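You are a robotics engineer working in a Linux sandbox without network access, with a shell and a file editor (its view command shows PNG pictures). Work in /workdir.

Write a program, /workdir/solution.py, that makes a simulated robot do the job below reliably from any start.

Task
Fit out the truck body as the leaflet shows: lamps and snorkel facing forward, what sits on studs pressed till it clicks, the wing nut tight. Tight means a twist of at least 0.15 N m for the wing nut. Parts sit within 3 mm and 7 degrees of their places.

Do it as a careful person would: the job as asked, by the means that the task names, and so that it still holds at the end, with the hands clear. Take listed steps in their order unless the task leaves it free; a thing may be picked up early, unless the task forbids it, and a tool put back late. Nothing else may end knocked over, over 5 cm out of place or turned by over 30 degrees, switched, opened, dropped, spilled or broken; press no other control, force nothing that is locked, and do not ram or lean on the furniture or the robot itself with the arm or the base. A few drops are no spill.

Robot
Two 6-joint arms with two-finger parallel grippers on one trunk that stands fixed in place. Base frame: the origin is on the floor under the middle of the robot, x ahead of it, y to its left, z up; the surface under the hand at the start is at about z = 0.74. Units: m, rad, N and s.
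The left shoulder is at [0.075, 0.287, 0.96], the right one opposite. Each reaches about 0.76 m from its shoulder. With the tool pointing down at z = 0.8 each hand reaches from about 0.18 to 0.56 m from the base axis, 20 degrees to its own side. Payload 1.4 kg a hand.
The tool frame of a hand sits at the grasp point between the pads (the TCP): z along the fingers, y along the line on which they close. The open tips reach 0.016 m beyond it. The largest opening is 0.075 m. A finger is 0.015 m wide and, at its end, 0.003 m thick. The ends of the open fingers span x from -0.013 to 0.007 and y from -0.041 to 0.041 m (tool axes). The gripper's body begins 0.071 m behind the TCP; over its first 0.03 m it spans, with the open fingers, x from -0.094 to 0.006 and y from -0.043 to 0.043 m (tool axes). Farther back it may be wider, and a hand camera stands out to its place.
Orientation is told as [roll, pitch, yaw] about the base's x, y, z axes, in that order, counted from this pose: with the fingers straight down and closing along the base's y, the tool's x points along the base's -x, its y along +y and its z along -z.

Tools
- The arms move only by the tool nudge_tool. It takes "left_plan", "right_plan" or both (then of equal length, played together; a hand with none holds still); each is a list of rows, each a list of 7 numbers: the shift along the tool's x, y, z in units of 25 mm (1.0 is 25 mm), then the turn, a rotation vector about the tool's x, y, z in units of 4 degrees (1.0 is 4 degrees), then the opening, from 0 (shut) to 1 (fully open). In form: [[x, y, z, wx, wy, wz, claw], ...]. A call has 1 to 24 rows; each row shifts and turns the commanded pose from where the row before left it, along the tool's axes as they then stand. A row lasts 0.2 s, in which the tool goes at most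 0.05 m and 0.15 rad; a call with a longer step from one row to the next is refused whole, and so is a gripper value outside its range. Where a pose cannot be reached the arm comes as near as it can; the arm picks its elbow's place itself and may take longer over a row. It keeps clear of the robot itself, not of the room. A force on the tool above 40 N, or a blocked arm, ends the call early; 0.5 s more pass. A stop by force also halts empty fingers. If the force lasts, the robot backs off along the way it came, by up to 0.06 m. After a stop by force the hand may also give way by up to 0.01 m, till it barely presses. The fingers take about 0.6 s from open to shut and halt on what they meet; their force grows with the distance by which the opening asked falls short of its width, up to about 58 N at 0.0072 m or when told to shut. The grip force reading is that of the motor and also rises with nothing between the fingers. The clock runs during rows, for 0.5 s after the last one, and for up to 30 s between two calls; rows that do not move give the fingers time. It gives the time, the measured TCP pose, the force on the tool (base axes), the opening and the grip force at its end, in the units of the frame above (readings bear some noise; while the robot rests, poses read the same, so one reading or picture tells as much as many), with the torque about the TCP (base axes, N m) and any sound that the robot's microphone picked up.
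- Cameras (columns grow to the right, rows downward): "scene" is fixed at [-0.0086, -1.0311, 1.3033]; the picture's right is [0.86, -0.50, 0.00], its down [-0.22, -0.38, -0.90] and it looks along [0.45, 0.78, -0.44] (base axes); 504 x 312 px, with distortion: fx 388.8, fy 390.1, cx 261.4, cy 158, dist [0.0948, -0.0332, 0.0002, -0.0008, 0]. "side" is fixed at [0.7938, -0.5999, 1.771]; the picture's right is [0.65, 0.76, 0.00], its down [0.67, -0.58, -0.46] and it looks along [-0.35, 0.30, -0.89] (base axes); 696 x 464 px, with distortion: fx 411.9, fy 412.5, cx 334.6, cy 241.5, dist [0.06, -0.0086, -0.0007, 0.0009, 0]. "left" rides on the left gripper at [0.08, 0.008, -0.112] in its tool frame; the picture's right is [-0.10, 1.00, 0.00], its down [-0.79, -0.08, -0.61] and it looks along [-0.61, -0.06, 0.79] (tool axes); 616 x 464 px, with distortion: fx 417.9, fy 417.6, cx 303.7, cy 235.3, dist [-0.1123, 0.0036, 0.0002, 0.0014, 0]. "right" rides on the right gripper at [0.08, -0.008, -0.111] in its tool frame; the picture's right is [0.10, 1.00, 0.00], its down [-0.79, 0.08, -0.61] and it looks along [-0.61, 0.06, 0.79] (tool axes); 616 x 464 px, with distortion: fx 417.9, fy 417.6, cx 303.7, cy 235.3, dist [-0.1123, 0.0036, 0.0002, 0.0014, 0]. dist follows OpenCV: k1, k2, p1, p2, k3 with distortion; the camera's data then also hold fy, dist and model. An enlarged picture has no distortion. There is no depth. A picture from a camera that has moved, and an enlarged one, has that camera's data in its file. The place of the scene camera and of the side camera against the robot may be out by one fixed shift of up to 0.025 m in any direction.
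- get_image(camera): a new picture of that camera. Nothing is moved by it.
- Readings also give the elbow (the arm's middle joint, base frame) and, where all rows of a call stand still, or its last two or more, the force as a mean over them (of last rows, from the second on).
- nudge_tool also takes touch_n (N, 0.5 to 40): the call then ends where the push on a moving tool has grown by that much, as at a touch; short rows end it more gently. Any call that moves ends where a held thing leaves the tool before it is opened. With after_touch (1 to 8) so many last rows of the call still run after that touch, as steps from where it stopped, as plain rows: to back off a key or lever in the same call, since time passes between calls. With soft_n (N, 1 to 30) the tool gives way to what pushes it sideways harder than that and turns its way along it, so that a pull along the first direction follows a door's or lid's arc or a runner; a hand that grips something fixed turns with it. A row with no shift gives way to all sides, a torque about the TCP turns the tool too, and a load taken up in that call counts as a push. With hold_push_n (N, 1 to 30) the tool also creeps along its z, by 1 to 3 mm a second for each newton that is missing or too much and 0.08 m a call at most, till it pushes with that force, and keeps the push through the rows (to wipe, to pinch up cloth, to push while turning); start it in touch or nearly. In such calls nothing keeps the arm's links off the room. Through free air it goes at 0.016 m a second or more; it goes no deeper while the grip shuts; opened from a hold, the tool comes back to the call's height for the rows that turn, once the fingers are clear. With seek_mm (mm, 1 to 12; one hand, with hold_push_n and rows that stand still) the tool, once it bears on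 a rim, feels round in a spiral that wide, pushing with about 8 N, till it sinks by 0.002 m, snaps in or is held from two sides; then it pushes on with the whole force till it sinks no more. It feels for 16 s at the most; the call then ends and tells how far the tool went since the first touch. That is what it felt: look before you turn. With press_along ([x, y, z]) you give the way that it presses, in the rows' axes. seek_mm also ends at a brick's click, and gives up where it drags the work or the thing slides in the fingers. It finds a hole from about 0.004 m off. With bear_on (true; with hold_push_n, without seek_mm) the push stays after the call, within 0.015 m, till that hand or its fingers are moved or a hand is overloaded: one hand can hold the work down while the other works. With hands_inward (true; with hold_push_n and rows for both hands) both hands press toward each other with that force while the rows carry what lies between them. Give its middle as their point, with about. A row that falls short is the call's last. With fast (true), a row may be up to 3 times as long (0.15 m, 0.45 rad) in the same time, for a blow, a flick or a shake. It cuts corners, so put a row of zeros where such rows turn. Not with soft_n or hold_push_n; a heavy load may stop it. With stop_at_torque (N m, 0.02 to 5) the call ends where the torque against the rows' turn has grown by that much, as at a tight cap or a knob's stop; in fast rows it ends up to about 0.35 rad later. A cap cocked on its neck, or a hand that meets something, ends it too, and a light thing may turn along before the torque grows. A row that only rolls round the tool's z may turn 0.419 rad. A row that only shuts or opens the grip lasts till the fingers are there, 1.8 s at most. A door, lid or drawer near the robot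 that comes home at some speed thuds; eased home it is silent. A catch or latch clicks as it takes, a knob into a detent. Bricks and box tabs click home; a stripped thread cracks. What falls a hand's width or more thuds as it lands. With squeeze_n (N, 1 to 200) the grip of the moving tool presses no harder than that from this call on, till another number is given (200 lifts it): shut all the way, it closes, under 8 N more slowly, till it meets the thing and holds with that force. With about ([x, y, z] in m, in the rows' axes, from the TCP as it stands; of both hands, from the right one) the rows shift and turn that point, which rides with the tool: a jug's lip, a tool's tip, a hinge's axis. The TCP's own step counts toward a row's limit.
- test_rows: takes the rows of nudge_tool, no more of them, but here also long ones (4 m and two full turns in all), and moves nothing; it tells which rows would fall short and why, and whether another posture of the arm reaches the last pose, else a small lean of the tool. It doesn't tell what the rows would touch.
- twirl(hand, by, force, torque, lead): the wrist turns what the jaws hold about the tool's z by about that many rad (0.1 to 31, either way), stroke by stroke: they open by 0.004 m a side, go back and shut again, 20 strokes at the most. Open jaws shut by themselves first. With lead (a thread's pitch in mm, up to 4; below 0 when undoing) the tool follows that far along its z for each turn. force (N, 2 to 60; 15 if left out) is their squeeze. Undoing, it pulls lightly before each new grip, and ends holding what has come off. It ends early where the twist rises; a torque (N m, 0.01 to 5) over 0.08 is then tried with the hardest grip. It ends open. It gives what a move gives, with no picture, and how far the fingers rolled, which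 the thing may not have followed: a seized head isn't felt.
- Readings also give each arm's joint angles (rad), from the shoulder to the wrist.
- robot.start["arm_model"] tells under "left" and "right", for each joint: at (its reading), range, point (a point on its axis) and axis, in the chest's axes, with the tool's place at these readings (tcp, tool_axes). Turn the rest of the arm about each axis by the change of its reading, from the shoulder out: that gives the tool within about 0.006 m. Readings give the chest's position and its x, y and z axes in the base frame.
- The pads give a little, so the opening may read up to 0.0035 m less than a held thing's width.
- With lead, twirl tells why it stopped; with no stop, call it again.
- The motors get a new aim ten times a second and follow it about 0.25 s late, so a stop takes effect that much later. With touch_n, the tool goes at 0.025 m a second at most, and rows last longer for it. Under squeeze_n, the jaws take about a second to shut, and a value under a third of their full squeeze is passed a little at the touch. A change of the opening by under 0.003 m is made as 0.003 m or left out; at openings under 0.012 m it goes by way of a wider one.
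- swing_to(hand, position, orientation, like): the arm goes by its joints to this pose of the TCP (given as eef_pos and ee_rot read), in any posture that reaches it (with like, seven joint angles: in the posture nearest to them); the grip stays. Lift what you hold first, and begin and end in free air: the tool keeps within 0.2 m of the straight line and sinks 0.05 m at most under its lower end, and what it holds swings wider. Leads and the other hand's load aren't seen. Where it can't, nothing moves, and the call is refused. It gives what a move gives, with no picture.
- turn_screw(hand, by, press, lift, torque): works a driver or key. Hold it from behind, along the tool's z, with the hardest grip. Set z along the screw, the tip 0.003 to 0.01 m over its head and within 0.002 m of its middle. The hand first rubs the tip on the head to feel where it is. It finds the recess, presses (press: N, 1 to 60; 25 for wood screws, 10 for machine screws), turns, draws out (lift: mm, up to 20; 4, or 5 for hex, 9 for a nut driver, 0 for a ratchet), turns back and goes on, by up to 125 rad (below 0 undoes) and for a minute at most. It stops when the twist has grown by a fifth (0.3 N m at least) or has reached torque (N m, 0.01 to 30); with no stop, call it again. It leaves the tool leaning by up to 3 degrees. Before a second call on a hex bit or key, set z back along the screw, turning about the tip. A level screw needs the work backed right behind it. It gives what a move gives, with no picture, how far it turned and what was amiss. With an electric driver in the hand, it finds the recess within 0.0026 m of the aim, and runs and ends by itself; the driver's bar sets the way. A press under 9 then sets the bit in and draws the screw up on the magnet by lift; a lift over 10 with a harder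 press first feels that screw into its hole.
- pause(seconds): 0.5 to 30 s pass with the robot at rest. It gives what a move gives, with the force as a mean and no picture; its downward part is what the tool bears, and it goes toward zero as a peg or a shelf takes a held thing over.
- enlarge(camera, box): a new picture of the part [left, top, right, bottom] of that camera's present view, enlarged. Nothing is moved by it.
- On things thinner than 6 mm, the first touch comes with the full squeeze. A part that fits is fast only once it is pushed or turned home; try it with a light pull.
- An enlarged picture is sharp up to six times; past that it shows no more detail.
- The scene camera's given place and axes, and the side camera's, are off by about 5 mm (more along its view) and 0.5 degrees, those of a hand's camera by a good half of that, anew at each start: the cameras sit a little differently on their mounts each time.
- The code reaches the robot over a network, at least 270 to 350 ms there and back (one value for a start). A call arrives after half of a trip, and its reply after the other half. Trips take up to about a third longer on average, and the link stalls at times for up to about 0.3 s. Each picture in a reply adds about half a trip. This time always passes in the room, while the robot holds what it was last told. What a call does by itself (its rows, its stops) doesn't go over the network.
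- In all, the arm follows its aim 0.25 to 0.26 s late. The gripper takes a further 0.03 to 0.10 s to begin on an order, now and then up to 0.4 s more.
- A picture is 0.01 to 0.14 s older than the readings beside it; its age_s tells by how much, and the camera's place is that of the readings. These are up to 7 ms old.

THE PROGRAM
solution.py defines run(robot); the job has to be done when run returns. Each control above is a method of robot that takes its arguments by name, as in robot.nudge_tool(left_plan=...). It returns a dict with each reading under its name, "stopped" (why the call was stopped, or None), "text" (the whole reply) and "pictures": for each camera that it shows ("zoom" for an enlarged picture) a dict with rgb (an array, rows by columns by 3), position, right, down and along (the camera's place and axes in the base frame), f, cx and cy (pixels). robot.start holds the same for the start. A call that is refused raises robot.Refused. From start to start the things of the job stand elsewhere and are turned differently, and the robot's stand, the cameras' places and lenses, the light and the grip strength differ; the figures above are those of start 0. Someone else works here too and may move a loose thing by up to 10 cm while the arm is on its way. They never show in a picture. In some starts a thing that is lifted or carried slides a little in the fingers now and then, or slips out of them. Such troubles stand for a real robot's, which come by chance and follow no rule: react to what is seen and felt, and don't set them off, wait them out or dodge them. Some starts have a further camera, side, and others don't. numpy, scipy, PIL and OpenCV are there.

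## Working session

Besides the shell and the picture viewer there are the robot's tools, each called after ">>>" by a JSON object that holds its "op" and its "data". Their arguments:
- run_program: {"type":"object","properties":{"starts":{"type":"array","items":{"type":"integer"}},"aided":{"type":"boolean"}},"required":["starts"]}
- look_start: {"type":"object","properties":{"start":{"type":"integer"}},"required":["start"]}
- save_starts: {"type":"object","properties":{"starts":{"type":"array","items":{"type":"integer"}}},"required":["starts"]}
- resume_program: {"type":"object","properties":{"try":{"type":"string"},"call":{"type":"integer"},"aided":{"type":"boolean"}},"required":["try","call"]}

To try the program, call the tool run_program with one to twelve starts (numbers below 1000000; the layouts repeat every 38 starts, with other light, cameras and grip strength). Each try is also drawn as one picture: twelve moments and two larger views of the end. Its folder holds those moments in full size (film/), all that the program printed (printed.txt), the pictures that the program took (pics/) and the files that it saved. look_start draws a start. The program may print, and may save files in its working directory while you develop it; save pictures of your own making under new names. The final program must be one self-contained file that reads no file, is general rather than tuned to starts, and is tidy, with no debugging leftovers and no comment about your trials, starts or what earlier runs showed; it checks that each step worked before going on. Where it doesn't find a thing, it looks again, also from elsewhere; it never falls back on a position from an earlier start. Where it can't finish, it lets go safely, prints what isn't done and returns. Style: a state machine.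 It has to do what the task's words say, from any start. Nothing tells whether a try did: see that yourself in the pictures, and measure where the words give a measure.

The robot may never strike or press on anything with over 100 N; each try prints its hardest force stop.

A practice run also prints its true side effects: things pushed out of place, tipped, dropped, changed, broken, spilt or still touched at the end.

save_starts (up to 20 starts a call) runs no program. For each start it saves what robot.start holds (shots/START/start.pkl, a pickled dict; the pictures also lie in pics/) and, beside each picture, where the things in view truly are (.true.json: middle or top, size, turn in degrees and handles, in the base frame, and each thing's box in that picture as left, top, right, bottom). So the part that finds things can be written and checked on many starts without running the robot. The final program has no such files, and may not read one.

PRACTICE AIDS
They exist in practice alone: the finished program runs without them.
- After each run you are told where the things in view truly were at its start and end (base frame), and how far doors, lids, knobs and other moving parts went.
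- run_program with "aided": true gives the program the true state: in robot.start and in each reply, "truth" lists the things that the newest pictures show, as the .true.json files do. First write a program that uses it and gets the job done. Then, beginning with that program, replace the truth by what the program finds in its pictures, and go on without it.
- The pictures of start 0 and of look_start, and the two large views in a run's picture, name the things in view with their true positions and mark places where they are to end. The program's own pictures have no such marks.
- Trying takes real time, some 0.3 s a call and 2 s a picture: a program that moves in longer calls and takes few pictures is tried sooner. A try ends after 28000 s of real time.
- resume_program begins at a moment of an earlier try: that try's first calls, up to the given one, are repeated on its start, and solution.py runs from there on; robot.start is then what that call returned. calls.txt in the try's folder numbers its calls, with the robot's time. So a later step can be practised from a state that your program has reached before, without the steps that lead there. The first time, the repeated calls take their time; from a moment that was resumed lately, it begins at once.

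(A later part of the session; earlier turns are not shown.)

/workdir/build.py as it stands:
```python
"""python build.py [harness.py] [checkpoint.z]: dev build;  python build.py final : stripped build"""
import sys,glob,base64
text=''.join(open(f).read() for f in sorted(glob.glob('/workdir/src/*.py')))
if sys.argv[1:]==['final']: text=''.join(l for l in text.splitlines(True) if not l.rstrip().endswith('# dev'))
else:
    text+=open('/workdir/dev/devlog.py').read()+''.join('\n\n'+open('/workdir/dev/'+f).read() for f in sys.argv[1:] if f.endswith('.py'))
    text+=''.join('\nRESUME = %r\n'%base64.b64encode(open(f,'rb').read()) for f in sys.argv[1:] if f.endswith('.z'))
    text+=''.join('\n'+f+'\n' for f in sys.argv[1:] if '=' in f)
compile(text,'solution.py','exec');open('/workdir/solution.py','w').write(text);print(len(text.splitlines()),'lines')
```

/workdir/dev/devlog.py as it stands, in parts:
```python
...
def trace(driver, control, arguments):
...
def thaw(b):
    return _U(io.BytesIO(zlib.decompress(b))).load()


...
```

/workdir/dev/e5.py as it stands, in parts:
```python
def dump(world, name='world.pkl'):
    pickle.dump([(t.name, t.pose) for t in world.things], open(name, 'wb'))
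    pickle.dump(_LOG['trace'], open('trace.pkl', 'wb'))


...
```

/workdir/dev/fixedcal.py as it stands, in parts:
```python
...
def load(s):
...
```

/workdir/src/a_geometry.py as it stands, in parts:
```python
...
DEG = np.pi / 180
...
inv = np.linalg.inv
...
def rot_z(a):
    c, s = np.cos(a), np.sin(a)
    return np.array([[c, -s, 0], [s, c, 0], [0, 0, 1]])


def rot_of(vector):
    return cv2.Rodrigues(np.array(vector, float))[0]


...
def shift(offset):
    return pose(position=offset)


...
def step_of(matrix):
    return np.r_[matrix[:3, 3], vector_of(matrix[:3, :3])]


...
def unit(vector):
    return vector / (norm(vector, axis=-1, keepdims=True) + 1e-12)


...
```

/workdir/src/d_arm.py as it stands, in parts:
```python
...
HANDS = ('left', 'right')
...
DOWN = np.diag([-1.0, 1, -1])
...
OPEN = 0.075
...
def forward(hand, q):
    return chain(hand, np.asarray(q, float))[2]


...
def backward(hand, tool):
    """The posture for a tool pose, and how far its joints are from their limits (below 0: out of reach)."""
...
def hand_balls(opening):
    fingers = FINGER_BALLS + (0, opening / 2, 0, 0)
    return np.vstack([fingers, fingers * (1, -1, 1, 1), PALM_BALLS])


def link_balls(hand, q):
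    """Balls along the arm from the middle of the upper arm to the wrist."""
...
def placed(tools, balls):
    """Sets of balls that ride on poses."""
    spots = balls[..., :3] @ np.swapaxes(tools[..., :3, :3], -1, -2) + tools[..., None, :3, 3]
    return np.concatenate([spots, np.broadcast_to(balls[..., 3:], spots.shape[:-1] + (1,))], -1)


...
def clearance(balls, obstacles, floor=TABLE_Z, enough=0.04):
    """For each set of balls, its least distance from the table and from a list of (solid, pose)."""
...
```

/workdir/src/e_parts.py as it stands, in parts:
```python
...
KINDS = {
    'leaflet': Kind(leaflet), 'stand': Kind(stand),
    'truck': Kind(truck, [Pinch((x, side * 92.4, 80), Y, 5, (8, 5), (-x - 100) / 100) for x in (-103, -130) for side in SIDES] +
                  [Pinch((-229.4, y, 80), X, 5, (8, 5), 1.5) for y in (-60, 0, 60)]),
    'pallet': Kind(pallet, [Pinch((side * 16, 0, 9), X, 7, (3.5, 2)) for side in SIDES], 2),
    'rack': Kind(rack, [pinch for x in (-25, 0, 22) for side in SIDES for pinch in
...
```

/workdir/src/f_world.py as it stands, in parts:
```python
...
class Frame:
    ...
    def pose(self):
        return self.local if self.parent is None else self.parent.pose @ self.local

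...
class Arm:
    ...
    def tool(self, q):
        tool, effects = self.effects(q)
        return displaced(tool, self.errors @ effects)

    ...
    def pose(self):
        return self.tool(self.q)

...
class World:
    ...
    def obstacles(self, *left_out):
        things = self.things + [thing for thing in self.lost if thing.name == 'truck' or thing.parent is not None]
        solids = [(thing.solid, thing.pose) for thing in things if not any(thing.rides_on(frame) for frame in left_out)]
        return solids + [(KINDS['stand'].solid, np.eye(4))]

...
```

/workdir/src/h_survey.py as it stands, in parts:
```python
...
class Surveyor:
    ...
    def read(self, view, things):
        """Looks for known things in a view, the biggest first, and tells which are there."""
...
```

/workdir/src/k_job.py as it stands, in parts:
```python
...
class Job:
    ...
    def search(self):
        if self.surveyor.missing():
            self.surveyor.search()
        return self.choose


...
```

```bash
cd /workdir; ls runs/037_start19 | head -30; ls runs/037_start19/film; cat src/d_arm.py; cat dev/lib.py dev/sh.py
```

```text
c001_identify.z
c002_identify.z
c003_identify.z
c004_identify.z
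c005_identify.z
c006_identify.z
c007_identify.z
c008_identify.z
c009_identify.z
c010_identify.z
c011_identify.z
c012_identify.z
c013_identify.z
c014_identify.z
c015_identify.z
c016_identify.z
c017_identify.z
c018_identify.z
c019_identify.z
c020_identify.z
c021_identify.z
c022_identify.z
c023_identify.z
c024_identify.z
c025_identify.z
c026_identify.z
c027_identify.z
c028_identify.z
c029_identify.z
c030_identify.z
00_0s.png
01_19s.png
02_47s.png
03_74s.png
04_102s.png
05_134s.png
06_165s.png
07_221s.png
08_288s.png
09_356s.png
10_443s.png
11_538s.png


# ---------------------------------------------------------------- the arms (all functions take stacks of postures or poses)

HANDS = ('left', 'right')
SHOULDERS = {'left': np.array([0.06, 0.3, 0.96]), 'right': np.array([0.06, -0.3, 0.96])}
OFFSET, UPPER_ARM, FOREARM, BEND, WRIST = 0.02, 0.264, 0.25224, 0.2402, 0.074
TOOL = np.array([0.0442, 0, 0.166])
DOWN = np.diag([-1.0, 1, -1])
LOWEST = np.array([-1.9, -1.536, 0.5, -1.536, 0.035, -2.059])
HIGHEST = np.array([1.9, 2.059, 3.054, 1.536, 3.107, 2.059])
STIFFNESS = np.array([80.0, 80, 80, 10, 10, 10])
OPEN = 0.075


def turns(axis, angles):
    matrices = np.zeros(np.shape(angles) + (3, 3))
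    a, b = (axis + 1) % 3, (axis + 2) % 3
    matrices[..., axis, axis] = 1
    matrices[..., a, a] = matrices[..., b, b] = np.cos(angles)
    matrices[..., b, a], matrices[..., a, b] = np.sin(angles), -np.sin(angles)
    return matrices


def poses(rotations, positions):
    matrices = np.zeros(np.broadcast_shapes(np.shape(rotations)[:-2], np.shape(positions)[:-1]) + (4, 4))
    matrices[..., :3, :3], matrices[..., :3, 3], matrices[..., 3, 3] = rotations, positions, 1
    return matrices


def chain(hand, q):
    """A point on each joint's axis, the axes, and the tool's pose."""
    base = turns(2, q[..., 0])
    links = [base @ turns(1, angle) for angle in (q[..., 1], q[..., 1] + q[..., 2] - BEND, q[..., 1:4].sum(-1))]
    points = [SHOULDERS[hand] + OFFSET * base[..., 0]]
    for link, length in zip(links, (UPPER_ARM, FOREARM, WRIST)):
        points.append(points[-1] + length * link[..., 2])
    tool = links[2] @ turns(0, q[..., 4] - np.pi / 2) @ turns(2, q[..., 5])
    points = [points[0] - OFFSET * base[..., 0]] + points + points[-1:]
    axes = [base[..., 2], base[..., 1], base[..., 1], base[..., 1], links[2][..., 0], tool[..., 2]]
    return np.stack(points, -2), np.stack(axes, -2), poses(tool, points[-1] + tool @ TOOL)


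def forward(hand, q):
    return chain(hand, np.asarray(q, float))[2]


def jacobian(hand, q):
    """The tool's step in its own axes for a turn of each joint."""
    points, axes, tool = chain(hand, q)
    return np.hstack([np.cross(axes, tool[:3, 3] - points) @ tool[:3, :3], axes @ tool[:3, :3]]).T


def backward(hand, tool):
    """The posture for a tool pose, and how far its joints are from their limits (below 0: out of reach)."""
    wrist = tool[..., :3, 3] - tool[..., :3, :3] @ TOOL - SHOULDERS[hand]
    swivel = np.arctan2(wrist[..., 1], wrist[..., 0])
    local = turns(2, -swivel) @ tool[..., :3, :3]
    sway = np.arccos(local[..., 1, 2].clip(-1, 1))
    pitch = (np.arctan2(local[..., 0, 2], local[..., 2, 2]) + 1) % (2 * np.pi) - 1
    roll = np.arctan2(local[..., 1, 0], local[..., 1, 1])
    out = np.hypot(wrist[..., 0], wrist[..., 1]) - OFFSET - WRIST * np.sin(pitch)
    up = wrist[..., 2] - WRIST * np.cos(pitch)
    cosine = (out ** 2 + up ** 2 - UPPER_ARM ** 2 - FOREARM ** 2) / (2 * UPPER_ARM * FOREARM)
    elbow = np.arccos(cosine.clip(-1, 1))
    lean = np.arctan2(out, up) - np.arctan2(FOREARM * np.sin(elbow), UPPER_ARM + FOREARM * np.cos(elbow))
    q = np.stack([swivel, lean, elbow + BEND, pitch - lean - elbow - BEND, sway, roll], -1)
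    return q, slack(q)


def slack(q):
    return np.minimum(q - LOWEST, HIGHEST - q).min(-1)


def read_pose(reply, hand):
    return pose(Rotation.from_euler('xyz', reply[hand + '_ee_rot']).as_matrix() @ DOWN, reply[hand + '_eef_pos'])


def read_posture(reply, hand):
    """The joints' coarse readings (the left arm counts three the other way round), refined by the pose that is read."""
    q = np.delete(reply[hand + '_joint angles'], 2)
    q = q if hand == 'right' else q * (-1, 1, 1, 1, -1, -1) + (0, 0, 0, 0, np.pi, 0)
    weights = np.repeat((7, 1), 3)
    slopes, miss = weights[:, None] * jacobian(hand, q), weights * step_of(inv(forward(hand, q)) @ read_pose(reply, hand))
    return q + np.linalg.solve(slopes.T @ slopes + np.eye(6), slopes.T @ miss)


# ---------------------------------------------------------------- keeping clear

def finger_balls():
    """Points all over the finger on the tool's +y side."""
    ribs = np.array([(16, -6.2, 2.9, 2.4), (-8, -25, 6.6, 5.2), (-32, -41, 16, 9), (-52, -64, 24, 14), (-62, -94, 26, 16)]).T
    heights = np.array([16, 12, 8, 3, -2, -8, -16, -24, -32, -42, -52, -62, -74])
    backs, thick, thin = (np.interp(-heights, -ribs[0], row) for row in ribs[1:])
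    return MM * np.array([(5.8 + share * (back - 5.8), outer * (a + share * (b - a)), z, 0)
                          for z, back, a, b in zip(heights, backs, thick, thin) for share in (0, 0.5, 1) for outer in (0, 1)])


FINGER_BALLS = finger_balls()
PALM_BALLS = MM * np.array([(x, y, -82, 13) for x in (-83, -64, -44, -24, -5) for y in (-36, -12, 12, 36)] +
                           [(-44, 0, z, 32) for z in (-110, -135, -165)] + [(-85, y, -108, 22) for y in (-14, 14)] +
                           [(87, 0, -121, 24), (58, 0, -131, 14), (34, 0, -128, 14), (10, 0, -120, 16)])


def hand_balls(opening):
    fingers = FINGER_BALLS + (0, opening / 2, 0, 0)
    return np.vstack([fingers, fingers * (1, -1, 1, 1), PALM_BALLS])


def link_balls(hand, q):
    """Balls along the arm from the middle of the upper arm to the wrist."""
    points, axes, _ = chain(hand, q)
    spots = [points[..., k, :] + share * (points[..., k + 1, :] - points[..., k, :])
             for k, shares in ((1, (0.6, 0.8, 1)), (2, (0.2, 0.4, 0.6, 0.8, 1)), (3, (0.5, 1))) for share in shares]
    spots = np.stack(spots + [points[..., 4, :] - 0.035 * axes[..., 4, :]], -2)
    return np.concatenate([spots, np.full(spots.shape[:-1] + (1,), 0.042)], -1)


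def placed(tools, balls):
    """Sets of balls that ride on poses."""
    spots = balls[..., :3] @ np.swapaxes(tools[..., :3, :3], -1, -2) + tools[..., None, :3, 3]
    return np.concatenate([spots, np.broadcast_to(balls[..., 3:], spots.shape[:-1] + (1,))], -1)


class Solid(Shape):
    """A shape with a table of distances from its surface, and with points that stand for that surface."""

    def __init__(self, pieces):
        super().__init__(pieces)
        self.step = step = np.clip(self.radius / 100, 0.7 * MM, 2 * MM if len(pieces) > 9 else 6 * MM)
        self.origin = self.corners.min(0) - 5 * step
        size = np.ceil((self.corners.max(0) - self.origin) / step).astype(int) + 6
        near = np.full(size, np.inf, np.float32)
        for hull in self.hulls:
            low, high = (((end - self.origin) / step).astype(int) for end in (hull.corners.min(0), hull.corners.max(0)))
            cell = tuple(slice(a - 3, b + 5) for a, b in zip(low, high))
            x, y, z = (self.origin[k] + step * index.astype(np.float32) for k, index in enumerate(np.ogrid[cell]))
            near[cell] = np.minimum(near[cell], functools.reduce(np.maximum, (a * x + b * y + d + c * z for a, b, c, d in hull.planes)))
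        far = step * ndimage.distance_transform_edt(near > step / 2)
        self.field = np.where(far > 2 * step, far, np.minimum(near, far + step / 2)).astype(np.float32)
        cloud = np.vstack([self.corners, self.origin + step * np.argwhere(np.abs(near) < step / 2)[::7]])
        cloud = cloud[self.distance(cloud) > -step]
        chosen, spread = [], norm(cloud - self.middle, axis=1)
        for _ in range(int(np.clip(self.radius / MM * 1.5, 50, 300))):
            chosen.append(cloud[spread.argmax()])
            spread = np.minimum(spread, norm(cloud - chosen[-1], axis=1))
        self.balls = np.c_[chosen, np.zeros(len(chosen))]

    def distance(self, points):
        index = (points - self.origin) / self.step
        inside = index.clip(0, np.array(self.field.shape) - 1)
        beyond = self.step * norm(index - inside, axis=1)
        value = ndimage.map_coordinates(self.field, inside.T, order=1)
        return np.where(beyond > 0, np.hypot(value, beyond), value)


def clearance(balls, obstacles, floor=TABLE_Z, enough=0.04):
    """For each set of balls, its least distance from the table and from a list of (solid, pose)."""
    least = np.minimum(balls[..., 2] - balls[..., 3] - floor, enough)
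    spots, radii, least = balls[..., :3].reshape(-1, 3), balls[..., 3].ravel(), least.ravel()
    for solid, place in obstacles:
        corners = carry(place, solid.corners)
        reach = enough + radii.max(initial=0)
        low, high = corners.min(0) - reach, corners.max(0) + reach
        near = np.flatnonzero((spots[:, 2] < high[2]) & (spots[:, 1] > low[1]) & (spots[:, 1] < high[1]))
        near = near[(spots[near, 0] > low[0]) & (spots[near, 0] < high[0])]
        if len(near):
            least[near] = np.minimum(least[near], solid.distance(carry(inv(place), spots[near])) - radii[near])
    return least.reshape(balls.shape[:-1]).min(-1)
import glob,sys,pickle,types,time
sys.path.insert(0,'/workdir/dev')
def source(upto='z'):
    return ''.join(open(f).read() for f in sorted(glob.glob('/workdir/src/*.py')) if f.split('/')[-1][0]<=upto)
for _f in sorted(glob.glob('/workdir/src/*.py')): exec(compile(open(_f).read(),_f,'exec'))
exec(open('/workdir/dev/devlog.py').read())
from util import *
np.set_printoptions(precision=2,suppress=True,linewidth=200)
def overlay(view,scene,idx=None,s=1,gamma=.7):
    im=(255*(view.rgb.clip(0,255)/255)**gamma).astype(np.uint8)
    if s!=1: im=cv2.resize(im,None,fx=s,fy=s,interpolation=cv2.INTER_CUBIC)
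    for k in (range(len(scene)) if idx is None else idx):
        o=Outline(view,scene,k,most=500)
        for u in (o.pixels+.5)*s-.5: im[int(round(u[1])),int(round(u[0]))]=(0,255,0) if k%2==0 else (255,0,255)
    return im
LOG=_LOG
"""sh.py folder first last [cols] [w]: sheet of snaps"""
import sys,glob;sys.path.insert(0,'/workdir/dev')
from util import *
d=sys.argv[1];fs=sorted(glob.glob(d+'/v*.jpg'));num=lambda f:int(f.split('/')[-1][1:].split('_')[0])
want=[]
for p in sys.argv[2].split(','):
    a,_,b=p.partition('-');want+=range(int(a),int(b or a)+1)
fs=[f for k in want for f in fs if num(f)==k]
sheet([cv2.imread(f)[...,::-1] for f in fs],'/workdir/tmp/a.png',int(sys.argv[3]) if sys.argv[3:] else 5,[f.split('/')[-1][1:-4] for f in fs],w=int(sys.argv[4]) if sys.argv[4:] else 380)
```

```bash
cd /workdir; export OMP_NUM_THREADS=1; rm -f tmp/a.png; python - <<'E'
import sys;sys.path.insert(0,'dev')
from lib import *
import glob
job,n=thaw(open('runs/037_start19/j0202_2.z','rb').read())
w=job.world
for t in w.things: print(t.name,t.middle, t.parent and getattr(t.parent,'name',''))
tr=pickle.load(open('runs/037_start19/trace.pkl','rb'))
for e in tr:
    if 484<e['t']<535: print(round(e['t'],1),e['right'][0],e['right'][1]-e['right'][0],e['right'][3])
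a=w.arms['right']
q=[e for e in tr if 492<e['t']<494][0]['right'][0]
print(link_balls('right',q), a.tool(q))
for b in link_balls('right',q): print(clearance(b[None],w.obstacles()[:-1]),clearance(b[None],w.obstacles()[-1:]))
print(clearance(placed(a.tool(q),hand_balls(.04)),w.obstacles()), w.arms['left'].q)
E
ls runs/037_start19/pics | tail -5; ls runs/037_start19/*.png
```

```text
truck [ 0.42 -0.04  0.82] None
leaflet [0.75 0.2  0.87] None
board [0.26 0.13 0.76] None
case [ 0.25 -0.01  0.75] None
water can [0.39 0.42 0.76] None
cooler [0.37 0.32 0.76] None
extinguisher [ 0.28 -0.1   0.76] None
rack [ 0.42 -0.04  0.91] truck
lamp [ 0.22 -0.19  0.75] None
lamp [ 0.22 -0.09  0.75] None
lamp [ 0.48 -0.1   0.92] rack
lamp [ 0.27 -0.21  0.75] None
fuel can [0.23 0.23 0.76] None
tyre [0.55 0.34 0.76] None
snorkel [ 0.25 -0.43  0.75] None
bull bar [ 0.27 -0.55  0.75] None
board [0.21 0.12 0.76] None
pallet [0.24 0.13 0.75] None
winch [ 0.59 -0.23  0.75] None
nut [ 0.83 -0.11  0.75] None
484.9 [ 1.13  0.68  1.75  0.96  1.63 -0.45] [ 0.03  0.04 -0.    0.02  0.08  0.03] [ 1.3 -0.5  0.9]
487.3 [ 1.13  0.68  1.75  0.96  1.63 -0.45] [ 0.02  0.06  0.07 -0.06  0.07  0.02] [ 0.7 -0.5  2. ]
488.9 [ 1.13  0.68  1.75  0.96  1.63 -0.45] [ 0.01  0.08  0.04 -0.03  0.05  0.01] [-0.4  0.4  2.4]
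490.0 [ 1.13  0.68  1.75  0.96  1.63 -0.45] [ 0.01  0.08  0.04 -0.03  0.05  0.01] [ 0.5 -1.2  2.7]
491.0 [ 1.13  0.68  1.75  0.96  1.63 -0.45] [ 0.01  0.08  0.04 -0.03  0.05  0.01] [0.9 0.4 1.8]
492.1 [ 1.13  0.68  1.75  0.96  1.63 -0.45] [ 0.01  0.09  0.04 -0.03  0.06  0.01] [0.6 0.  1.3]
493.1 [ 1.13  0.68  1.75  0.96  1.63 -0.45] [ 0.01  0.09  0.05 -0.03  0.06  0.01] [ 0.6 -0.7  2.2]
494.1 [ 1.13  0.68  1.75  0.96  1.63 -0.45] [ 0.02  0.1   0.11 -0.13  0.08  0.01] [1.3 0.2 0.9]
495.8 [ 1.13  0.68  1.75  0.96  1.63 -0.44] [ 0.01  0.13  0.07 -0.07  0.07  0.01] [1.6 0.  1. ]
496.9 [ 1.13  0.68  1.75  0.96  1.63 -0.44] [ 0.01  0.12  0.06 -0.07  0.07  0.01] [1.5 0.2 1.2]
497.9 [ 1.13  0.68  1.75  0.96  1.63 -0.44] [ 0.01  0.12  0.07 -0.07  0.07  0.01] [0.6 0.5 1.4]
498.9 [ 1.13  0.68  1.76  0.96  1.63 -0.44] [ 0.01  0.12  0.07 -0.07  0.07  0.01] [0.8 0.8 1.8]
500.0 [ 1.13  0.68  1.76  0.96  1.63 -0.44] [ 0.01  0.12  0.07 -0.07  0.07  0.01] [1.2 1.  1.1]
501.8 [ 1.13  0.68  1.76  0.96  1.63 -0.44] [ 0.01  0.12  0.07 -0.07  0.07  0.01] [ 0.74 -0.59  1.58]
509.8 [ 1.13  0.68  1.76  0.96  1.63 -0.44] [ 0.01  0.12  0.06 -0.07  0.07  0.01] [0.67 0.19 1.37]
511.7 [ 1.15  0.64  1.69  1.07  1.66 -0.42] [ 0.01  0.08  0.08 -0.08  0.05 -0.  ] [ 2.4  5.  -0.9]
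516.3 [ 1.14  0.65  1.79  0.95  1.67 -0.43] [ 0.01  0.09  0.04 -0.05  0.05 -0.  ] [ 0.2 -1.7 -2.6]
518.2 [ 1.15  0.65  1.79  0.95  1.66 -0.43] [ 0.01  0.09  0.04 -0.05  0.05  0.  ] [ 0.1 -1.9 -1.6]
519.2 [ 1.14  0.65  1.79  0.95  1.66 -0.43] [ 0.01  0.09  0.04 -0.05  0.05  0.  ] [-0.1 -0.2 -0.9]
520.3 [ 1.14  0.65  1.79  0.95  1.66 -0.43] [ 0.01  0.09  0.04 -0.05  0.05  0.  ] [ 0.1 -0.5 -0.5]
521.3 [ 1.14  0.65  1.79  0.95  1.66 -0.43] [ 0.01  0.09  0.04 -0.05  0.05  0.  ] [-0.1 -0.4 -2.3]
522.4 [ 1.14  0.65  1.79  0.95  1.66 -0.43] [ 0.01  0.09  0.04 -0.05  0.05  0.  ] [ 0.2  0.1 -0.6]
525.0 [ 1.14  0.68  1.85  0.87  1.68 -0.44] [ 0.    0.09  0.02 -0.04  0.04  0.  ] [-0.8 -3.5 -1.1]
526.7 [ 1.14  0.68  1.84  0.87  1.68 -0.44] [ 0.01  0.08  0.04 -0.05  0.04  0.  ] [-0.5 -2.2 -0.5]
527.8 [ 1.14  0.68  1.84  0.87  1.68 -0.44] [ 0.01  0.08  0.03 -0.05  0.04  0.  ] [-1.4 -3.   0.1]
528.8 [ 1.14  0.68  1.84  0.87  1.68 -0.44] [ 0.01  0.08  0.04 -0.05  0.04  0.  ] [-0.9 -2.1 -0.9]
529.8 [ 1.14  0.68  1.84  0.88  1.68 -0.44] [ 0.01  0.08  0.04 -0.05  0.04  0.  ] [-0.9 -2.7 -0.6]
530.9 [ 1.14  0.68  1.84  0.88  1.68 -0.44] [ 0.01  0.08  0.04 -0.05  0.04  0.  ] [-1.3 -2.2 -1.1]
532.5 [ 1.14  0.68  1.84  0.87  1.68 -0.44] [ 0.01  0.08  0.04 -0.05  0.04  0.  ] [-1.09 -1.96 -0.78]
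533.8 [ 1.13  0.65  1.83  0.9   1.66 -0.44] [ 0.01  0.05  0.04 -0.04  0.04  0.  ] [-0.3 -0.9 -3.1]
[[ 0.11 -0.19  1.08  0.04]
 [ 0.13 -0.16  1.12  0.04]
 [ 0.14 -0.13  1.17  0.04]
 [ 0.16 -0.1   1.14  0.04]
 [ 0.17 -0.06  1.11  0.04]
 [ 0.19 -0.02  1.08  0.04]
 [ 0.21  0.02  1.05  0.04]
 [ 0.23  0.05  1.02  0.04]
 [ 0.22  0.05  0.98  0.04]
 [ 0.22  0.04  0.95  0.04]
 [ 0.23  0.07  0.94  0.04]] [[-0.02 -1.   -0.05  0.23]
 [-0.96  0.04 -0.29 -0.05]
 [ 0.29  0.04 -0.96  0.8 ]
 [ 0.    0.    0.    1.  ]]
0.04 0.04
0.04 0.04
0.04 0.04
0.04 0.04
0.04 0.04
0.04 0.04
0.04 0.04
0.04 0.04
0.04 0.04
0.04 0.04
0.04 0.04
0.013139515363607092 [ 0.59 -0.79  2.05  1.37  1.38  1.13]
246_zoom.png
248_zoom.json
248_zoom.png
255_zoom.json
255_zoom.png
runs/037_start19/film.png
```

View /workdir/runs/037_start19/film/11_538s.png

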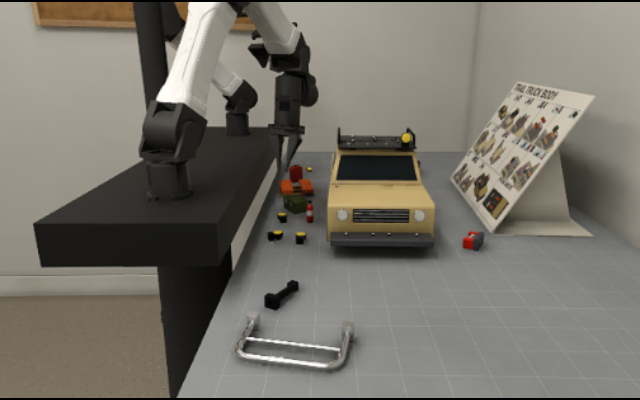

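```bash
cd /workdir; grep -n "def stand" -A8 src/b_shapes.py; cat > dev/h_self.py <<'E'
def run(robot):
    world = World(robot.start); rng = np.random.default_rng(1); out = []
    stand = [(KINDS['stand'].solid, np.eye(4))]
    while len(out) < 260:
        hand = HANDS[rng.integers(2)]; arm = world.arms[hand]
        R = rot_of(unit(np.r_[rng.normal(size=2), 0]) * rng.uniform(0, 50) * DEG) @ rot_z(rng.uniform(-np.pi, np.pi)) @ DOWN
        p = np.array([0.40, rng.uniform(-0.6, 0.45), rng.uniform(0.755, 0.80)])
        tools = np.array([pose(R, p - X * d) for d in np.arange(0, 0.3, 0.002)])
        room = clearance(placed(tools, hand_balls(0.04)), stand, 0, 0.1)
        k = np.flatnonzero(room < 0.05)
        if not len(k) or k[0] == 0 or k[0] + 21 > len(tools): continue
        tools = tools[k[0]:k[0] + 21]
        q, m = backward(hand, tools)
        if m.min() < 0.1: continue
        q0 = arm.q; mid = backward(hand, shift((0.05, 0, 0.12)) @ tools[0])
        if mid[1] < 0.1: continue
        way = [arm.read, forward(hand, (q0 + mid[0]) / 2), forward(hand, mid[0])] + list(tools)
        opening = rng.choice([0.0, 0.04, 0.075])
        rows = [np.r_[step_of(inv(a) @ b) / np.repeat((0.025, 4 * DEG), 3), opening / OPEN].tolist() for a, b in zip(way, way[1:])]
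        try: r = robot.test_rows(**{hand + '_plan': rows}); text = r['text']
        except robot.Refused as e: text = 'refused ' + str(e)
        out.append((hand, tools, opening, text))
    pickle.dump(out, open('self.pkl', 'wb'))
E
python build.py h_self.py
```

```text
209:def stand():
210-    """The robot's own table, mast and shoulders."""
211-    return [(box((-90, 165), (-437, 437), (700, 865)), 'black', 'none'), (disc(45, (860, 1500), at=(-10, 0, 0), sides=8), 'black', 'none')] + \
212-           [(disc(55, (860, 1010), at=(65, side * 300, 0), sides=8), 'black', 'none') for side in SIDES]
2653 lines
```

>>> {"op": "run_program", "data": {"starts": [19]}}

```text
start 19: the program ran to its end; ended at 94 s after 260 calls; force stops 0; side effects: none; picture: runs/038_start19/film.png
truly, at the start (base frame, m): truck body middle [0.415, -0.045, 0.818], turned -91.0 degrees; fuel can middle [0.226, 0.231, 0.763], turned 135.0 degrees; water can middle [0.38, 0.421, 0.763], turned -165.0 degrees; model extinguisher middle [0.278, -0.101, 0.763], turned 120.0 degrees; spare tyre middle [0.538, 0.336, 0.757], turned -104.0 degrees; roof rack middle [0.47, -0.429, 0.756], turned 125.0 degrees; spot lamp middle [0.216, -0.197, 0.747], turned -153.0 degrees; spot lamp middle [0.219, -0.094, 0.747], turned -69.0 degrees; spot lamp middle [0.242, -0.297, 0.747], turned 118.0 degrees; spot lamp middle [0.264, -0.209, 0.747], turned -89.0 degrees; recovery board middle [0.209, 0.122, 0.756], turned -81.0 degrees; recovery board middle [0.258, 0.129, 0.756], turned -81.0 degrees; cargo case middle [0.241, -0.016, 0.754], turned 119.0 degrees; snorkel middle [0.254, -0.429, 0.748], turned 150.0 degrees; winch middle [0.585, -0.227, 0.751], turned 150.0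 degrees; bull bar middle [0.275, -0.552, 0.748], turned -102.0 degrees
truly, at the end (base frame, m): truck body middle [0.415, -0.045, 0.818], turned -91.0 degrees; fuel can middle [0.226, 0.231, 0.763], turned 135.0 degrees; water can middle [0.38, 0.421, 0.763], turned -165.0 degrees; model extinguisher middle [0.278, -0.101, 0.763], turned 120.0 degrees; spare tyre middle [0.538, 0.336, 0.757], turned -104.0 degrees; roof rack middle [0.47, -0.429, 0.756], turned 125.0 degrees; spot lamp middle [0.216, -0.197, 0.747], turned -153.0 degrees; spot lamp middle [0.219, -0.094, 0.747], turned -69.0 degrees; spot lamp middle [0.242, -0.297, 0.747], turned 118.0 degrees; spot lamp middle [0.264, -0.209, 0.747], turned -89.0 degrees; recovery board middle [0.209, 0.122, 0.756], turned -81.0 degrees; recovery board middle [0.258, 0.129, 0.756], turned -81.0 degrees; cargo case middle [0.241, -0.016, 0.754], turned 119.0 degrees; snorkel middle [0.254, -0.429, 0.748], turned 150.0 degrees; winch middle [0.585, -0.227, 0.751], turned 150.0 degrees; bull bar middle [0.275, -0.552, 0.748], turned -102.0 degrees
```

```bash
cd /workdir; export OMP_NUM_THREADS=1; python - <<'E'
import pickle
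o=pickle.load(open('runs/038_start19/self.pkl','rb'))
for h,t,op,text in o[:10]: print(h,op,text[:500]);print()
E
```

```text
right 0.04 every row is in reach

right 0.0 every row is in reach

right 0.04 every row is in reach

right 0.0 every row is in reach

right 0.075 every row is in reach

right 0.0 every row is in reach

right 0.04 every row is in reach

right 0.04 every row is in reach

right 0.075 every row is in reach

left 0.075 every row is in reach
```

```bash
cd /workdir; export OMP_NUM_THREADS=1; python - <<'E'
import pickle,collections
o=pickle.load(open('runs/038_start19/self.pkl','rb'))
print(collections.Counter(t[:40] for *_,t in o).most_common(10))
k=0
for h,t,op,text in o:
    if not text.startswith('every'):
        print(h,op,text[:600]);print();k+=1
        if k>5:break
E
```

```text
[('every row is in reach', 216), ('left hand would fall short: row 2, 3, 4,', 18), ('right hand would fall short: row 2, 3, 4', 18), ('left hand would fall short: row 3, 4, 5,', 3), ('right hand would fall short: row 3, 4, 5', 2), ('left hand would fall short: row 1, 2, 3,', 2), ('right hand would fall short: row 2 (row ', 1)]
left 0.075 left hand would fall short: row 2, 3, 4, 5, 6, 7, 8, 9, 10, 11, 12, 13, 14, 15, 16, 17, 18, 19, 20, 21, 22, 23 (row 2: the arm would meet the other arm; short by 0.082 m and 0.559 rad; another posture of the arm reaches the last pose)

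right 0.075 right hand would fall short: row 2, 3, 4, 5, 6, 7, 8, 9, 10, 11, 12, 13, 14, 15, 16, 17, 18, 19, 20, 21, 22, 23 (row 2: the arm would meet the other arm; short by 0.014 m and 0.105 rad; another posture of the arm reaches the last pose)

left 0.0 left hand would fall short: row 2, 3, 4, 5, 6, 7, 8, 9, 10, 11, 12, 13, 14, 15, 16, 17, 18, 19, 20, 21, 22, 23 (row 2: the arm would meet the other arm; short by 0.044 m and 0.07 rad; no clear posture reaches the last pose from here; it does with the tool turned by [-0.227, 0.122, -0.035] rad about the base axes)

right 0.075 right hand would fall short: row 3, 4, 5, 6, 7, 8, 9, 10, 11, 12, 13, 14, 15, 16, 17, 18, 19, 20, 21, 22, 23 (row 3: the arm would meet the other arm; short by 0.128 m and 0.0 rad; another posture of the arm reaches the last pose)

right 0.04 right hand would fall short: row 2, 3, 4, 5, 6, 7, 8, 9, 10, 11, 12, 13, 14, 15, 16, 17, 18, 19, 20, 21, 22, 23 (row 2: the arm would meet the other arm; short by 0.02 m and 0.209 rad; another posture of the arm reaches the last pose)

left 0.04 left hand would fall short: row 2, 3, 4, 5, 6, 7, 8, 9, 10, 11, 12, 13, 14, 15, 16, 17, 18, 19, 20, 21, 22, 23 (row 2: the arm would meet the other arm; short by 0.046 m and 0.157 rad; another posture of the arm reaches the last pose)
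```

```bash
cd /workdir; sed -n 181,196p runs/037_start19/calls.txt | cut -c1-250; cat > dev/h_self2.py <<'E'
def run(robot):
    world = World(robot.start); arm = world.arms['right']
    print(robot.start['text'][:300])
    for way in (-Z, -X, X, Z):
        rows = [np.r_[way @ arm.read[:3, :3] * 0.004 / 0.025, 0, 0, 0, 0.5].tolist()] * 12
        print(way, robot.test_rows(right_plan=rows)['text'][:400])
    rows = [np.r_[-Z @ arm.read[:3, :3] * 0.004 / 0.025, 0, 0, 0, 0.5].tolist()] * 6
    print(robot.nudge_tool(right_plan=rows)['text'])
E
python build.py h_self2.py
```

```text
181 465.8 s nudge_tool
182 466.1 s enlarge
183 474.5 s nudge_tool
184 480.7 s nudge_tool
185 484.9 s nudge_tool
186 485.3 s get_image
187 486.0 s enlarge
188 487.3 s nudge_tool
189 487.6 s enlarge
190 488.9 s nudge_tool
191 490.0 s nudge_tool
192 491.0 s nudge_tool
193 492.1 s nudge_tool
194 493.1 s nudge_tool
195 494.1 s nudge_tool
196 494.5 s enlarge
2638 lines
```

>>> {"op": "resume_program", "data": {"try": "037_start19", "call": 187}}

```text
start 19: the program ran to its end; ended at 490 s after 5 calls; force stops 0; side effects: none; picture: runs/039_start19/film.png
truly, at the start (base frame, m): truck body middle [0.415, -0.045, 0.818], turned -91.0 degrees; fuel can middle [0.226, 0.231, 0.763], turned 135.0 degrees; water can middle [0.38, 0.421, 0.763], turned -165.0 degrees; model extinguisher middle [0.278, -0.101, 0.763], turned 120.0 degrees; spare tyre middle [0.538, 0.336, 0.757], turned -104.0 degrees; roof rack middle [0.47, -0.429, 0.756], turned 125.0 degrees; spot lamp middle [0.216, -0.197, 0.747], turned -153.0 degrees; spot lamp middle [0.219, -0.094, 0.747], turned -69.0 degrees; spot lamp middle [0.242, -0.297, 0.747], turned 118.0 degrees; spot lamp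 middle [0.264, -0.209, 0.747], turned -89.0 degrees; recovery board middle [0.209, 0.122, 0.756], turned -81.0 degrees; recovery board middle [0.258, 0.129, 0.756], turned -81.0 degrees; cargo case middle [0.241, -0.016, 0.754], turned 119.0 degrees; snorkel middle [0.254, -0.429, 0.748], turned 150.0 degrees; winch middle [0.585, -0.227, 0.751], turned 150.0 degrees; bull bar middle [0.275, -0.552, 0.748], turned -102.0 degrees
truly, at the end (base frame, m): truck body middle [0.415, -0.045, 0.818], turned -91.0 degrees; fuel can middle [0.226, 0.231, 0.763], turned 135.0 degrees; water can middle [0.38, 0.421, 0.763], turned -165.0 degrees; model extinguisher middle [0.278, -0.101, 0.763], turned 120.0 degrees; spare tyre middle [0.538, 0.336, 0.757], turned -104.0 degrees; roof rack middle [0.415, -0.037, 0.906], turned -91.0 degrees; spot lamp middle [0.216, -0.197, 0.747], turned -153.0 degrees; spot lamp middle [0.219, -0.094, 0.747], turned -69.0 degrees; spot lamp middle [0.471, -0.098, 0.916], turned -91.0 degrees; spot lamp middle [0.264, -0.209, 0.747], turned -89.0 degrees; recovery board middle [0.209, 0.122, 0.756], turned -81.0 degrees; recovery board middle [0.258, 0.129, 0.756], turned -81.0 degrees; cargo case middle [0.241, -0.016, 0.754], turned 119.0 degrees; snorkel middle [0.253, -0.427, 0.748], turned 151.0 degrees; winch middle [0.585, -0.227, 0.751], turned 150.0 degrees; bull bar middle [0.275, -0.552, 0.748], turned -102.0 degrees
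3.11 times; it has an f, cx and cy of its own
[-0. -0. -1.] every row is in reach
[-1. -0. -0.] right hand would fall short: row 1, 2, 3, 4, 5, 6, 7, 8, 9, 10, 11, 12 (row 1: the arm would meet the robot's body; short by 0.004 m and 0.0 rad; no clear posture reaches the last pose from here)
[1. 0. 0.] every row is in reach
[0. 0. 1.] every row is in reach
time_s: 489.5
left_eef_pos: [0.1402, 0.4383, 1.0675]
left_ee_rot: [0.541, -0.06, -0.51]
left_ft_force: [-0.5, 0.7, 0.8]
left_moment: [0.02, 0.02, -0.02]
left_width: 0.0749
left_finger_force: 0.1
left_joint angles: [-0.588, -0.792, 0.0, 2.054, 1.367, 1.761, -1.131]
left_elbow: [-0.0801, 0.207, 1.1448]
right_eef_pos: [0.21, -0.0516, 0.7791]
right_ee_rot: [0.065, 0.271, 1.595]
right_ft_force: [0.9, -0.5, 2.8]
right_moment: [-0.07, 0.11, 0.05]
right_width: 0.0383
right_finger_force: 0.0
right_joint angles: [1.129, 0.726, 0.0, 1.768, 0.92, 1.634, -0.449]
right_elbow: [0.1431, -0.1229, 1.1569]
right joints allow a turn about the tool's z of: [2.094, 0.0]
chest position: [-0.0001, -0.0001, 0.96]
chest axes: [[1.0, 0.0, 0.0], [0.0, 1.0, 0.0], [0.0, 0.0, 1.0]]
```

```bash
cd /workdir; sed -i 's/room < 0.05/room < 0.022/; s/len(out) < 260/len(out) < 400/' dev/h_self.py; sed -i 's/room = clearance(placed(tools, hand_balls(0.04)), stand, 0, 0.1)/room = clearance(placed(tools, hand_balls(0.04)), stand, 0, 0.1)/' dev/h_self.py; python build.py h_self.py
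```

```text
2653 lines
```

>>> {"op": "run_program", "data": {"starts": [19]}}

```text
start 19: the program ran to its end; ended at 142 s after 400 calls; force stops 0; side effects: none; picture: runs/040_start19/film.png
truly, at the start (base frame, m): truck body middle [0.415, -0.045, 0.818], turned -91.0 degrees; fuel can middle [0.226, 0.231, 0.763], turned 135.0 degrees; water can middle [0.38, 0.421, 0.763], turned -165.0 degrees; model extinguisher middle [0.278, -0.101, 0.763], turned 120.0 degrees; spare tyre middle [0.538, 0.336, 0.757], turned -104.0 degrees; roof rack middle [0.47, -0.429, 0.756], turned 125.0 degrees; spot lamp middle [0.216, -0.197, 0.747], turned -153.0 degrees; spot lamp middle [0.219, -0.094, 0.747], turned -69.0 degrees; spot lamp middle [0.242, -0.297, 0.747], turned 118.0 degrees; spot lamp middle [0.264, -0.209, 0.747], turned -89.0 degrees; recovery board middle [0.209, 0.122, 0.756], turned -81.0 degrees; recovery board middle [0.258, 0.129, 0.756], turned -81.0 degrees; cargo case middle [0.241, -0.016, 0.754], turned 119.0 degrees; snorkel middle [0.254, -0.429, 0.748], turned 150.0 degrees; winch middle [0.585, -0.227, 0.751], turned 150.0 degrees; bull bar middle [0.275, -0.552, 0.748], turned -102.0 degrees
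truly, at the end (base frame, m): truck body middle [0.415, -0.045, 0.818], turned -91.0 degrees; fuel can middle [0.226, 0.231, 0.763], turned 135.0 degrees; water can middle [0.38, 0.421, 0.763], turned -165.0 degrees; model extinguisher middle [0.278, -0.101, 0.763], turned 120.0 degrees; spare tyre middle [0.538, 0.336, 0.757], turned -104.0 degrees; roof rack middle [0.47, -0.429, 0.756], turned 125.0 degrees; spot lamp middle [0.216, -0.197, 0.747], turned -153.0 degrees; spot lamp middle [0.219, -0.094, 0.747], turned -69.0 degrees; spot lamp middle [0.242, -0.297, 0.747], turned 118.0 degrees; spot lamp middle [0.264, -0.209, 0.747], turned -89.0 degrees; recovery board middle [0.209, 0.122, 0.756], turned -81.0 degrees; recovery board middle [0.258, 0.129, 0.756], turned -81.0 degrees; cargo case middle [0.241, -0.016, 0.754], turned 119.0 degrees; snorkel middle [0.254, -0.429, 0.748], turned 150.0 degrees; winch middle [0.585, -0.227, 0.751], turned 150.0 degrees; bull bar middle [0.275, -0.552, 0.748], turned -102.0 degrees
```

```bash
cd /workdir; export OMP_NUM_THREADS=1; cat > tmp/s.py <<'E'
import sys;sys.path.insert(0,'dev')
from lib import *
import re
o=pickle.load(open('runs/040_start19/self.pkl','rb'))
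stand=[(KINDS['stand'].solid,np.eye(4))]
rows=[]
for h,t,op,text in o:
    m=re.search(r'row (\d+): ([^;]*)',text)
    if not m: k=None
    elif 'body' not in m[2] or int(m[1])<4: continue
    else: k=int(m[1])-3
    T=t[-1 if k is None else k]
    b=placed(T,hand_balls(op)); q=backward(h,T)[0]
    d=np.array([clearance(x[None],stand,0,.1) for x in b]); dl=np.array([clearance(x[None],stand,0,.1) for x in link_balls(h,q)[3:]])
    i=d.argmin()
    rows.append((k is None,d.min()*1e3,dl.min()*1e3,op,hand_balls(op)[i]*1e3,b[i]))
rows.sort(key=lambda r:r[1])
print(len(rows),sum(r[0] for r in rows))
for r in rows[::6]+rows[-12:]: print(r[0],round(r[1],1),round(r[2]),r[3],r[4].round(),r[5][:3].round(3))
E
python tmp/s.py
```

```text
315 169
True -22.3 48 0.0 [ 6.  3. 16.  0.] [ 0.14 -0.26  0.75]
False -13.0 55 0.075 [  6. -40.  16.   0.] [ 0.15 -0.1   0.76]
False -11.0 56 0.0 [  87.    0. -121.   24.] [0.13 0.28 0.91]
True -9.7 52 0.075 [  87.    0. -121.   24.] [0.12 0.34 0.92]
True -7.4 -3 0.075 [-94. -54. -74.   0.] [ 0.16 -0.39  0.78]
False -6.8 69 0.075 [ 6. 40. 16.  0.] [ 0.16 -0.17  0.79]
False -5.8 48 0.04 [ 6. 23. 16.  0.] [ 0.16 -0.36  0.76]
False -5.4 47 0.075 [  6. -64. -62.   0.] [0.16 0.34 0.86]
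False -4.5 77 0.075 [ 6. 38. 12.  0.] [ 0.16 -0.42  0.79]
False -3.9 52 0.075 [  6.  62. -52.   0.] [ 0.16 -0.32  0.83]
False -2.0 39 0.04 [  87.    0. -121.   24.] [0.14 0.3  0.91]
True -1.3 35 0.04 [  87.    0. -121.   24.] [ 0.18 -0.35  0.84]
True -1.0 95 0.0 [  87.    0. -121.   24.] [0.18 0.07 0.87]
True -0.7 48 0.04 [  87.    0. -121.   24.] [ 0.18 -0.32  0.84]
True -0.6 87 0.0 [  87.    0. -121.   24.] [ 0.18 -0.3   0.87]
False -0.6 65 0.0 [ 6.  3. 16.  0.] [0.16 0.12 0.76]
True -0.4 49 0.0 [  87.    0. -121.   24.] [ 0.19 -0.17  0.82]
True -0.3 29 0.0 [  87.    0. -121.   24.] [ 0.19 -0.39  0.86]
True -0.3 61 0.075 [  87.    0. -121.   24.] [0.18 0.2  0.86]
True -0.1 89 0.075 [  87.    0. -121.   24.] [ 0.18 -0.14  0.88]
True 0.0 59 0.0 [  87.    0. -121.   24.] [ 0.19 -0.28  0.85]
True 0.2 74 0.075 [  87.    0. -121.   24.] [ 0.19 -0.2   0.82]
True 0.3 69 0.075 [  87.    0. -121.   24.] [0.18 0.02 0.87]
True 0.4 65 0.075 [  87.    0. -121.   24.] [0.18 0.22 0.87]
True 0.5 48 0.04 [  87.    0. -121.   24.] [ 0.18 -0.12  0.88]
False 0.6 50 0.075 [-94.  54. -62.   0.] [0.17 0.04 0.84]
True 0.7 76 0.04 [  87.    0. -121.   24.] [ 0.18 -0.28  0.88]
False 1.1 41 0.075 [-94. -54. -62.   0.] [0.17 0.15 0.83]
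False 1.3 100 0.04 [  6. -23.  16.   0.] [ 0.17 -0.04  0.79]
True 1.4 92 0.04 [  87.    0. -121.   24.] [ 0.18 -0.45  0.88]
True 1.9 31 0.04 [  87.    0. -121.   24.] [0.17 0.02 0.89]
True 2.3 93 0.04 [  87.    0. -121.   24.] [0.17 0.03 0.89]
True 3.0 87 0.04 [  87.    0. -121.   24.] [ 0.17 -0.18  0.89]
False 3.4 51 0.04 [ 6. 23. 16.  0.] [ 0.17 -0.41  0.78]
True 4.0 -3 0.04 [  87.    0. -121.   24.] [0.19 0.16 0.78]
True 4.7 58 0.075 [  87.    0. -121.   24.] [ 0.16 -0.23  0.89]
False 5.9 28 0.04 [-83. -36. -82.  13.] [ 0.18 -0.44  0.83]
True 7.0 67 0.0 [  87.    0. -121.   24.] [0.15 0.24 0.89]
False 8.2 18 0.0 [-83. -36. -82.  13.] [0.18 0.26 0.81]
False 9.4 69 0.075 [-94. -54. -62.   0.] [0.16 0.1  0.87]
False 9.8 55 0.04 [-44.  36. -82.  13.] [ 0.18 -0.45  0.86]
False 10.6 39 0.0 [-83.  36. -82.  13.] [0.19 0.36 0.86]
False 10.8 66 0.04 [  6.  46. -62.   0.] [ 0.17 -0.16  0.85]
False 11.7 47 0.0 [-83.  36. -82.  13.] [ 0.19 -0.13  0.85]
False 12.5 30 0.0 [ -5.  36. -82.  13.] [ 0.19 -0.23  0.84]
False 12.9 41 0.04 [-83.  36. -82.  13.] [ 0.19 -0.27  0.85]
False 13.2 40 0.04 [-83. -36. -82.  13.] [ 0.19 -0.34  0.84]
False 13.8 19 0.04 [-83.  36. -82.  13.] [ 0.19 -0.13  0.8 ]
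True 15.0 55 0.075 [  87.    0. -121.   24.] [0.14 0.36 0.9 ]
False 16.8 30 0.0 [-83.  36. -82.  13.] [ 0.19 -0.14  0.81]
False 18.0 72 0.0 [ -5.  36. -82.  13.] [ 0.19 -0.01  0.88]
True 19.8 67 0.0 [ -5.  36. -82.  13.] [ 0.13 -0.48  0.86]
False 22.1 54 0.0 [ -5. -36. -82.  13.] [0.2  0.12 0.86]
False 18.2 48 0.0 [ -5. -36. -82.  13.] [0.19 0.09 0.84]
False 18.3 46 0.0 [ -5. -36. -82.  13.] [0.19 0.36 0.88]
True 19.1 39 0.04 [  87.    0. -121.   24.] [0.14 0.21 0.91]
True 19.8 67 0.0 [ -5.  36. -82.  13.] [ 0.13 -0.48  0.86]
False 19.9 43 0.0 [-83. -36. -82.  13.] [ 0.19 -0.39  0.89]
False 20.5 30 0.0 [ -5.  36. -82.  13.] [ 0.2  -0.33  0.84]
False 20.8 64 0.0 [ -5.  36. -82.  13.] [0.19 0.2  0.88]
True 21.1 69 0.075 [  87.    0. -121.   24.] [0.13 0.4  0.91]
False 21.6 70 0.0 [ 6.  3. 16.  0.] [ 0.18 -0.01  0.76]
False 22.1 54 0.0 [ -5. -36. -82.  13.] [0.2  0.12 0.86]
False 23.4 71 0.0 [ -5. -36. -82.  13.] [0.19 0.24 0.88]
False 25.0 74 0.0 [  87.    0. -121.   24.] [0.2  0.28 0.9 ]
```

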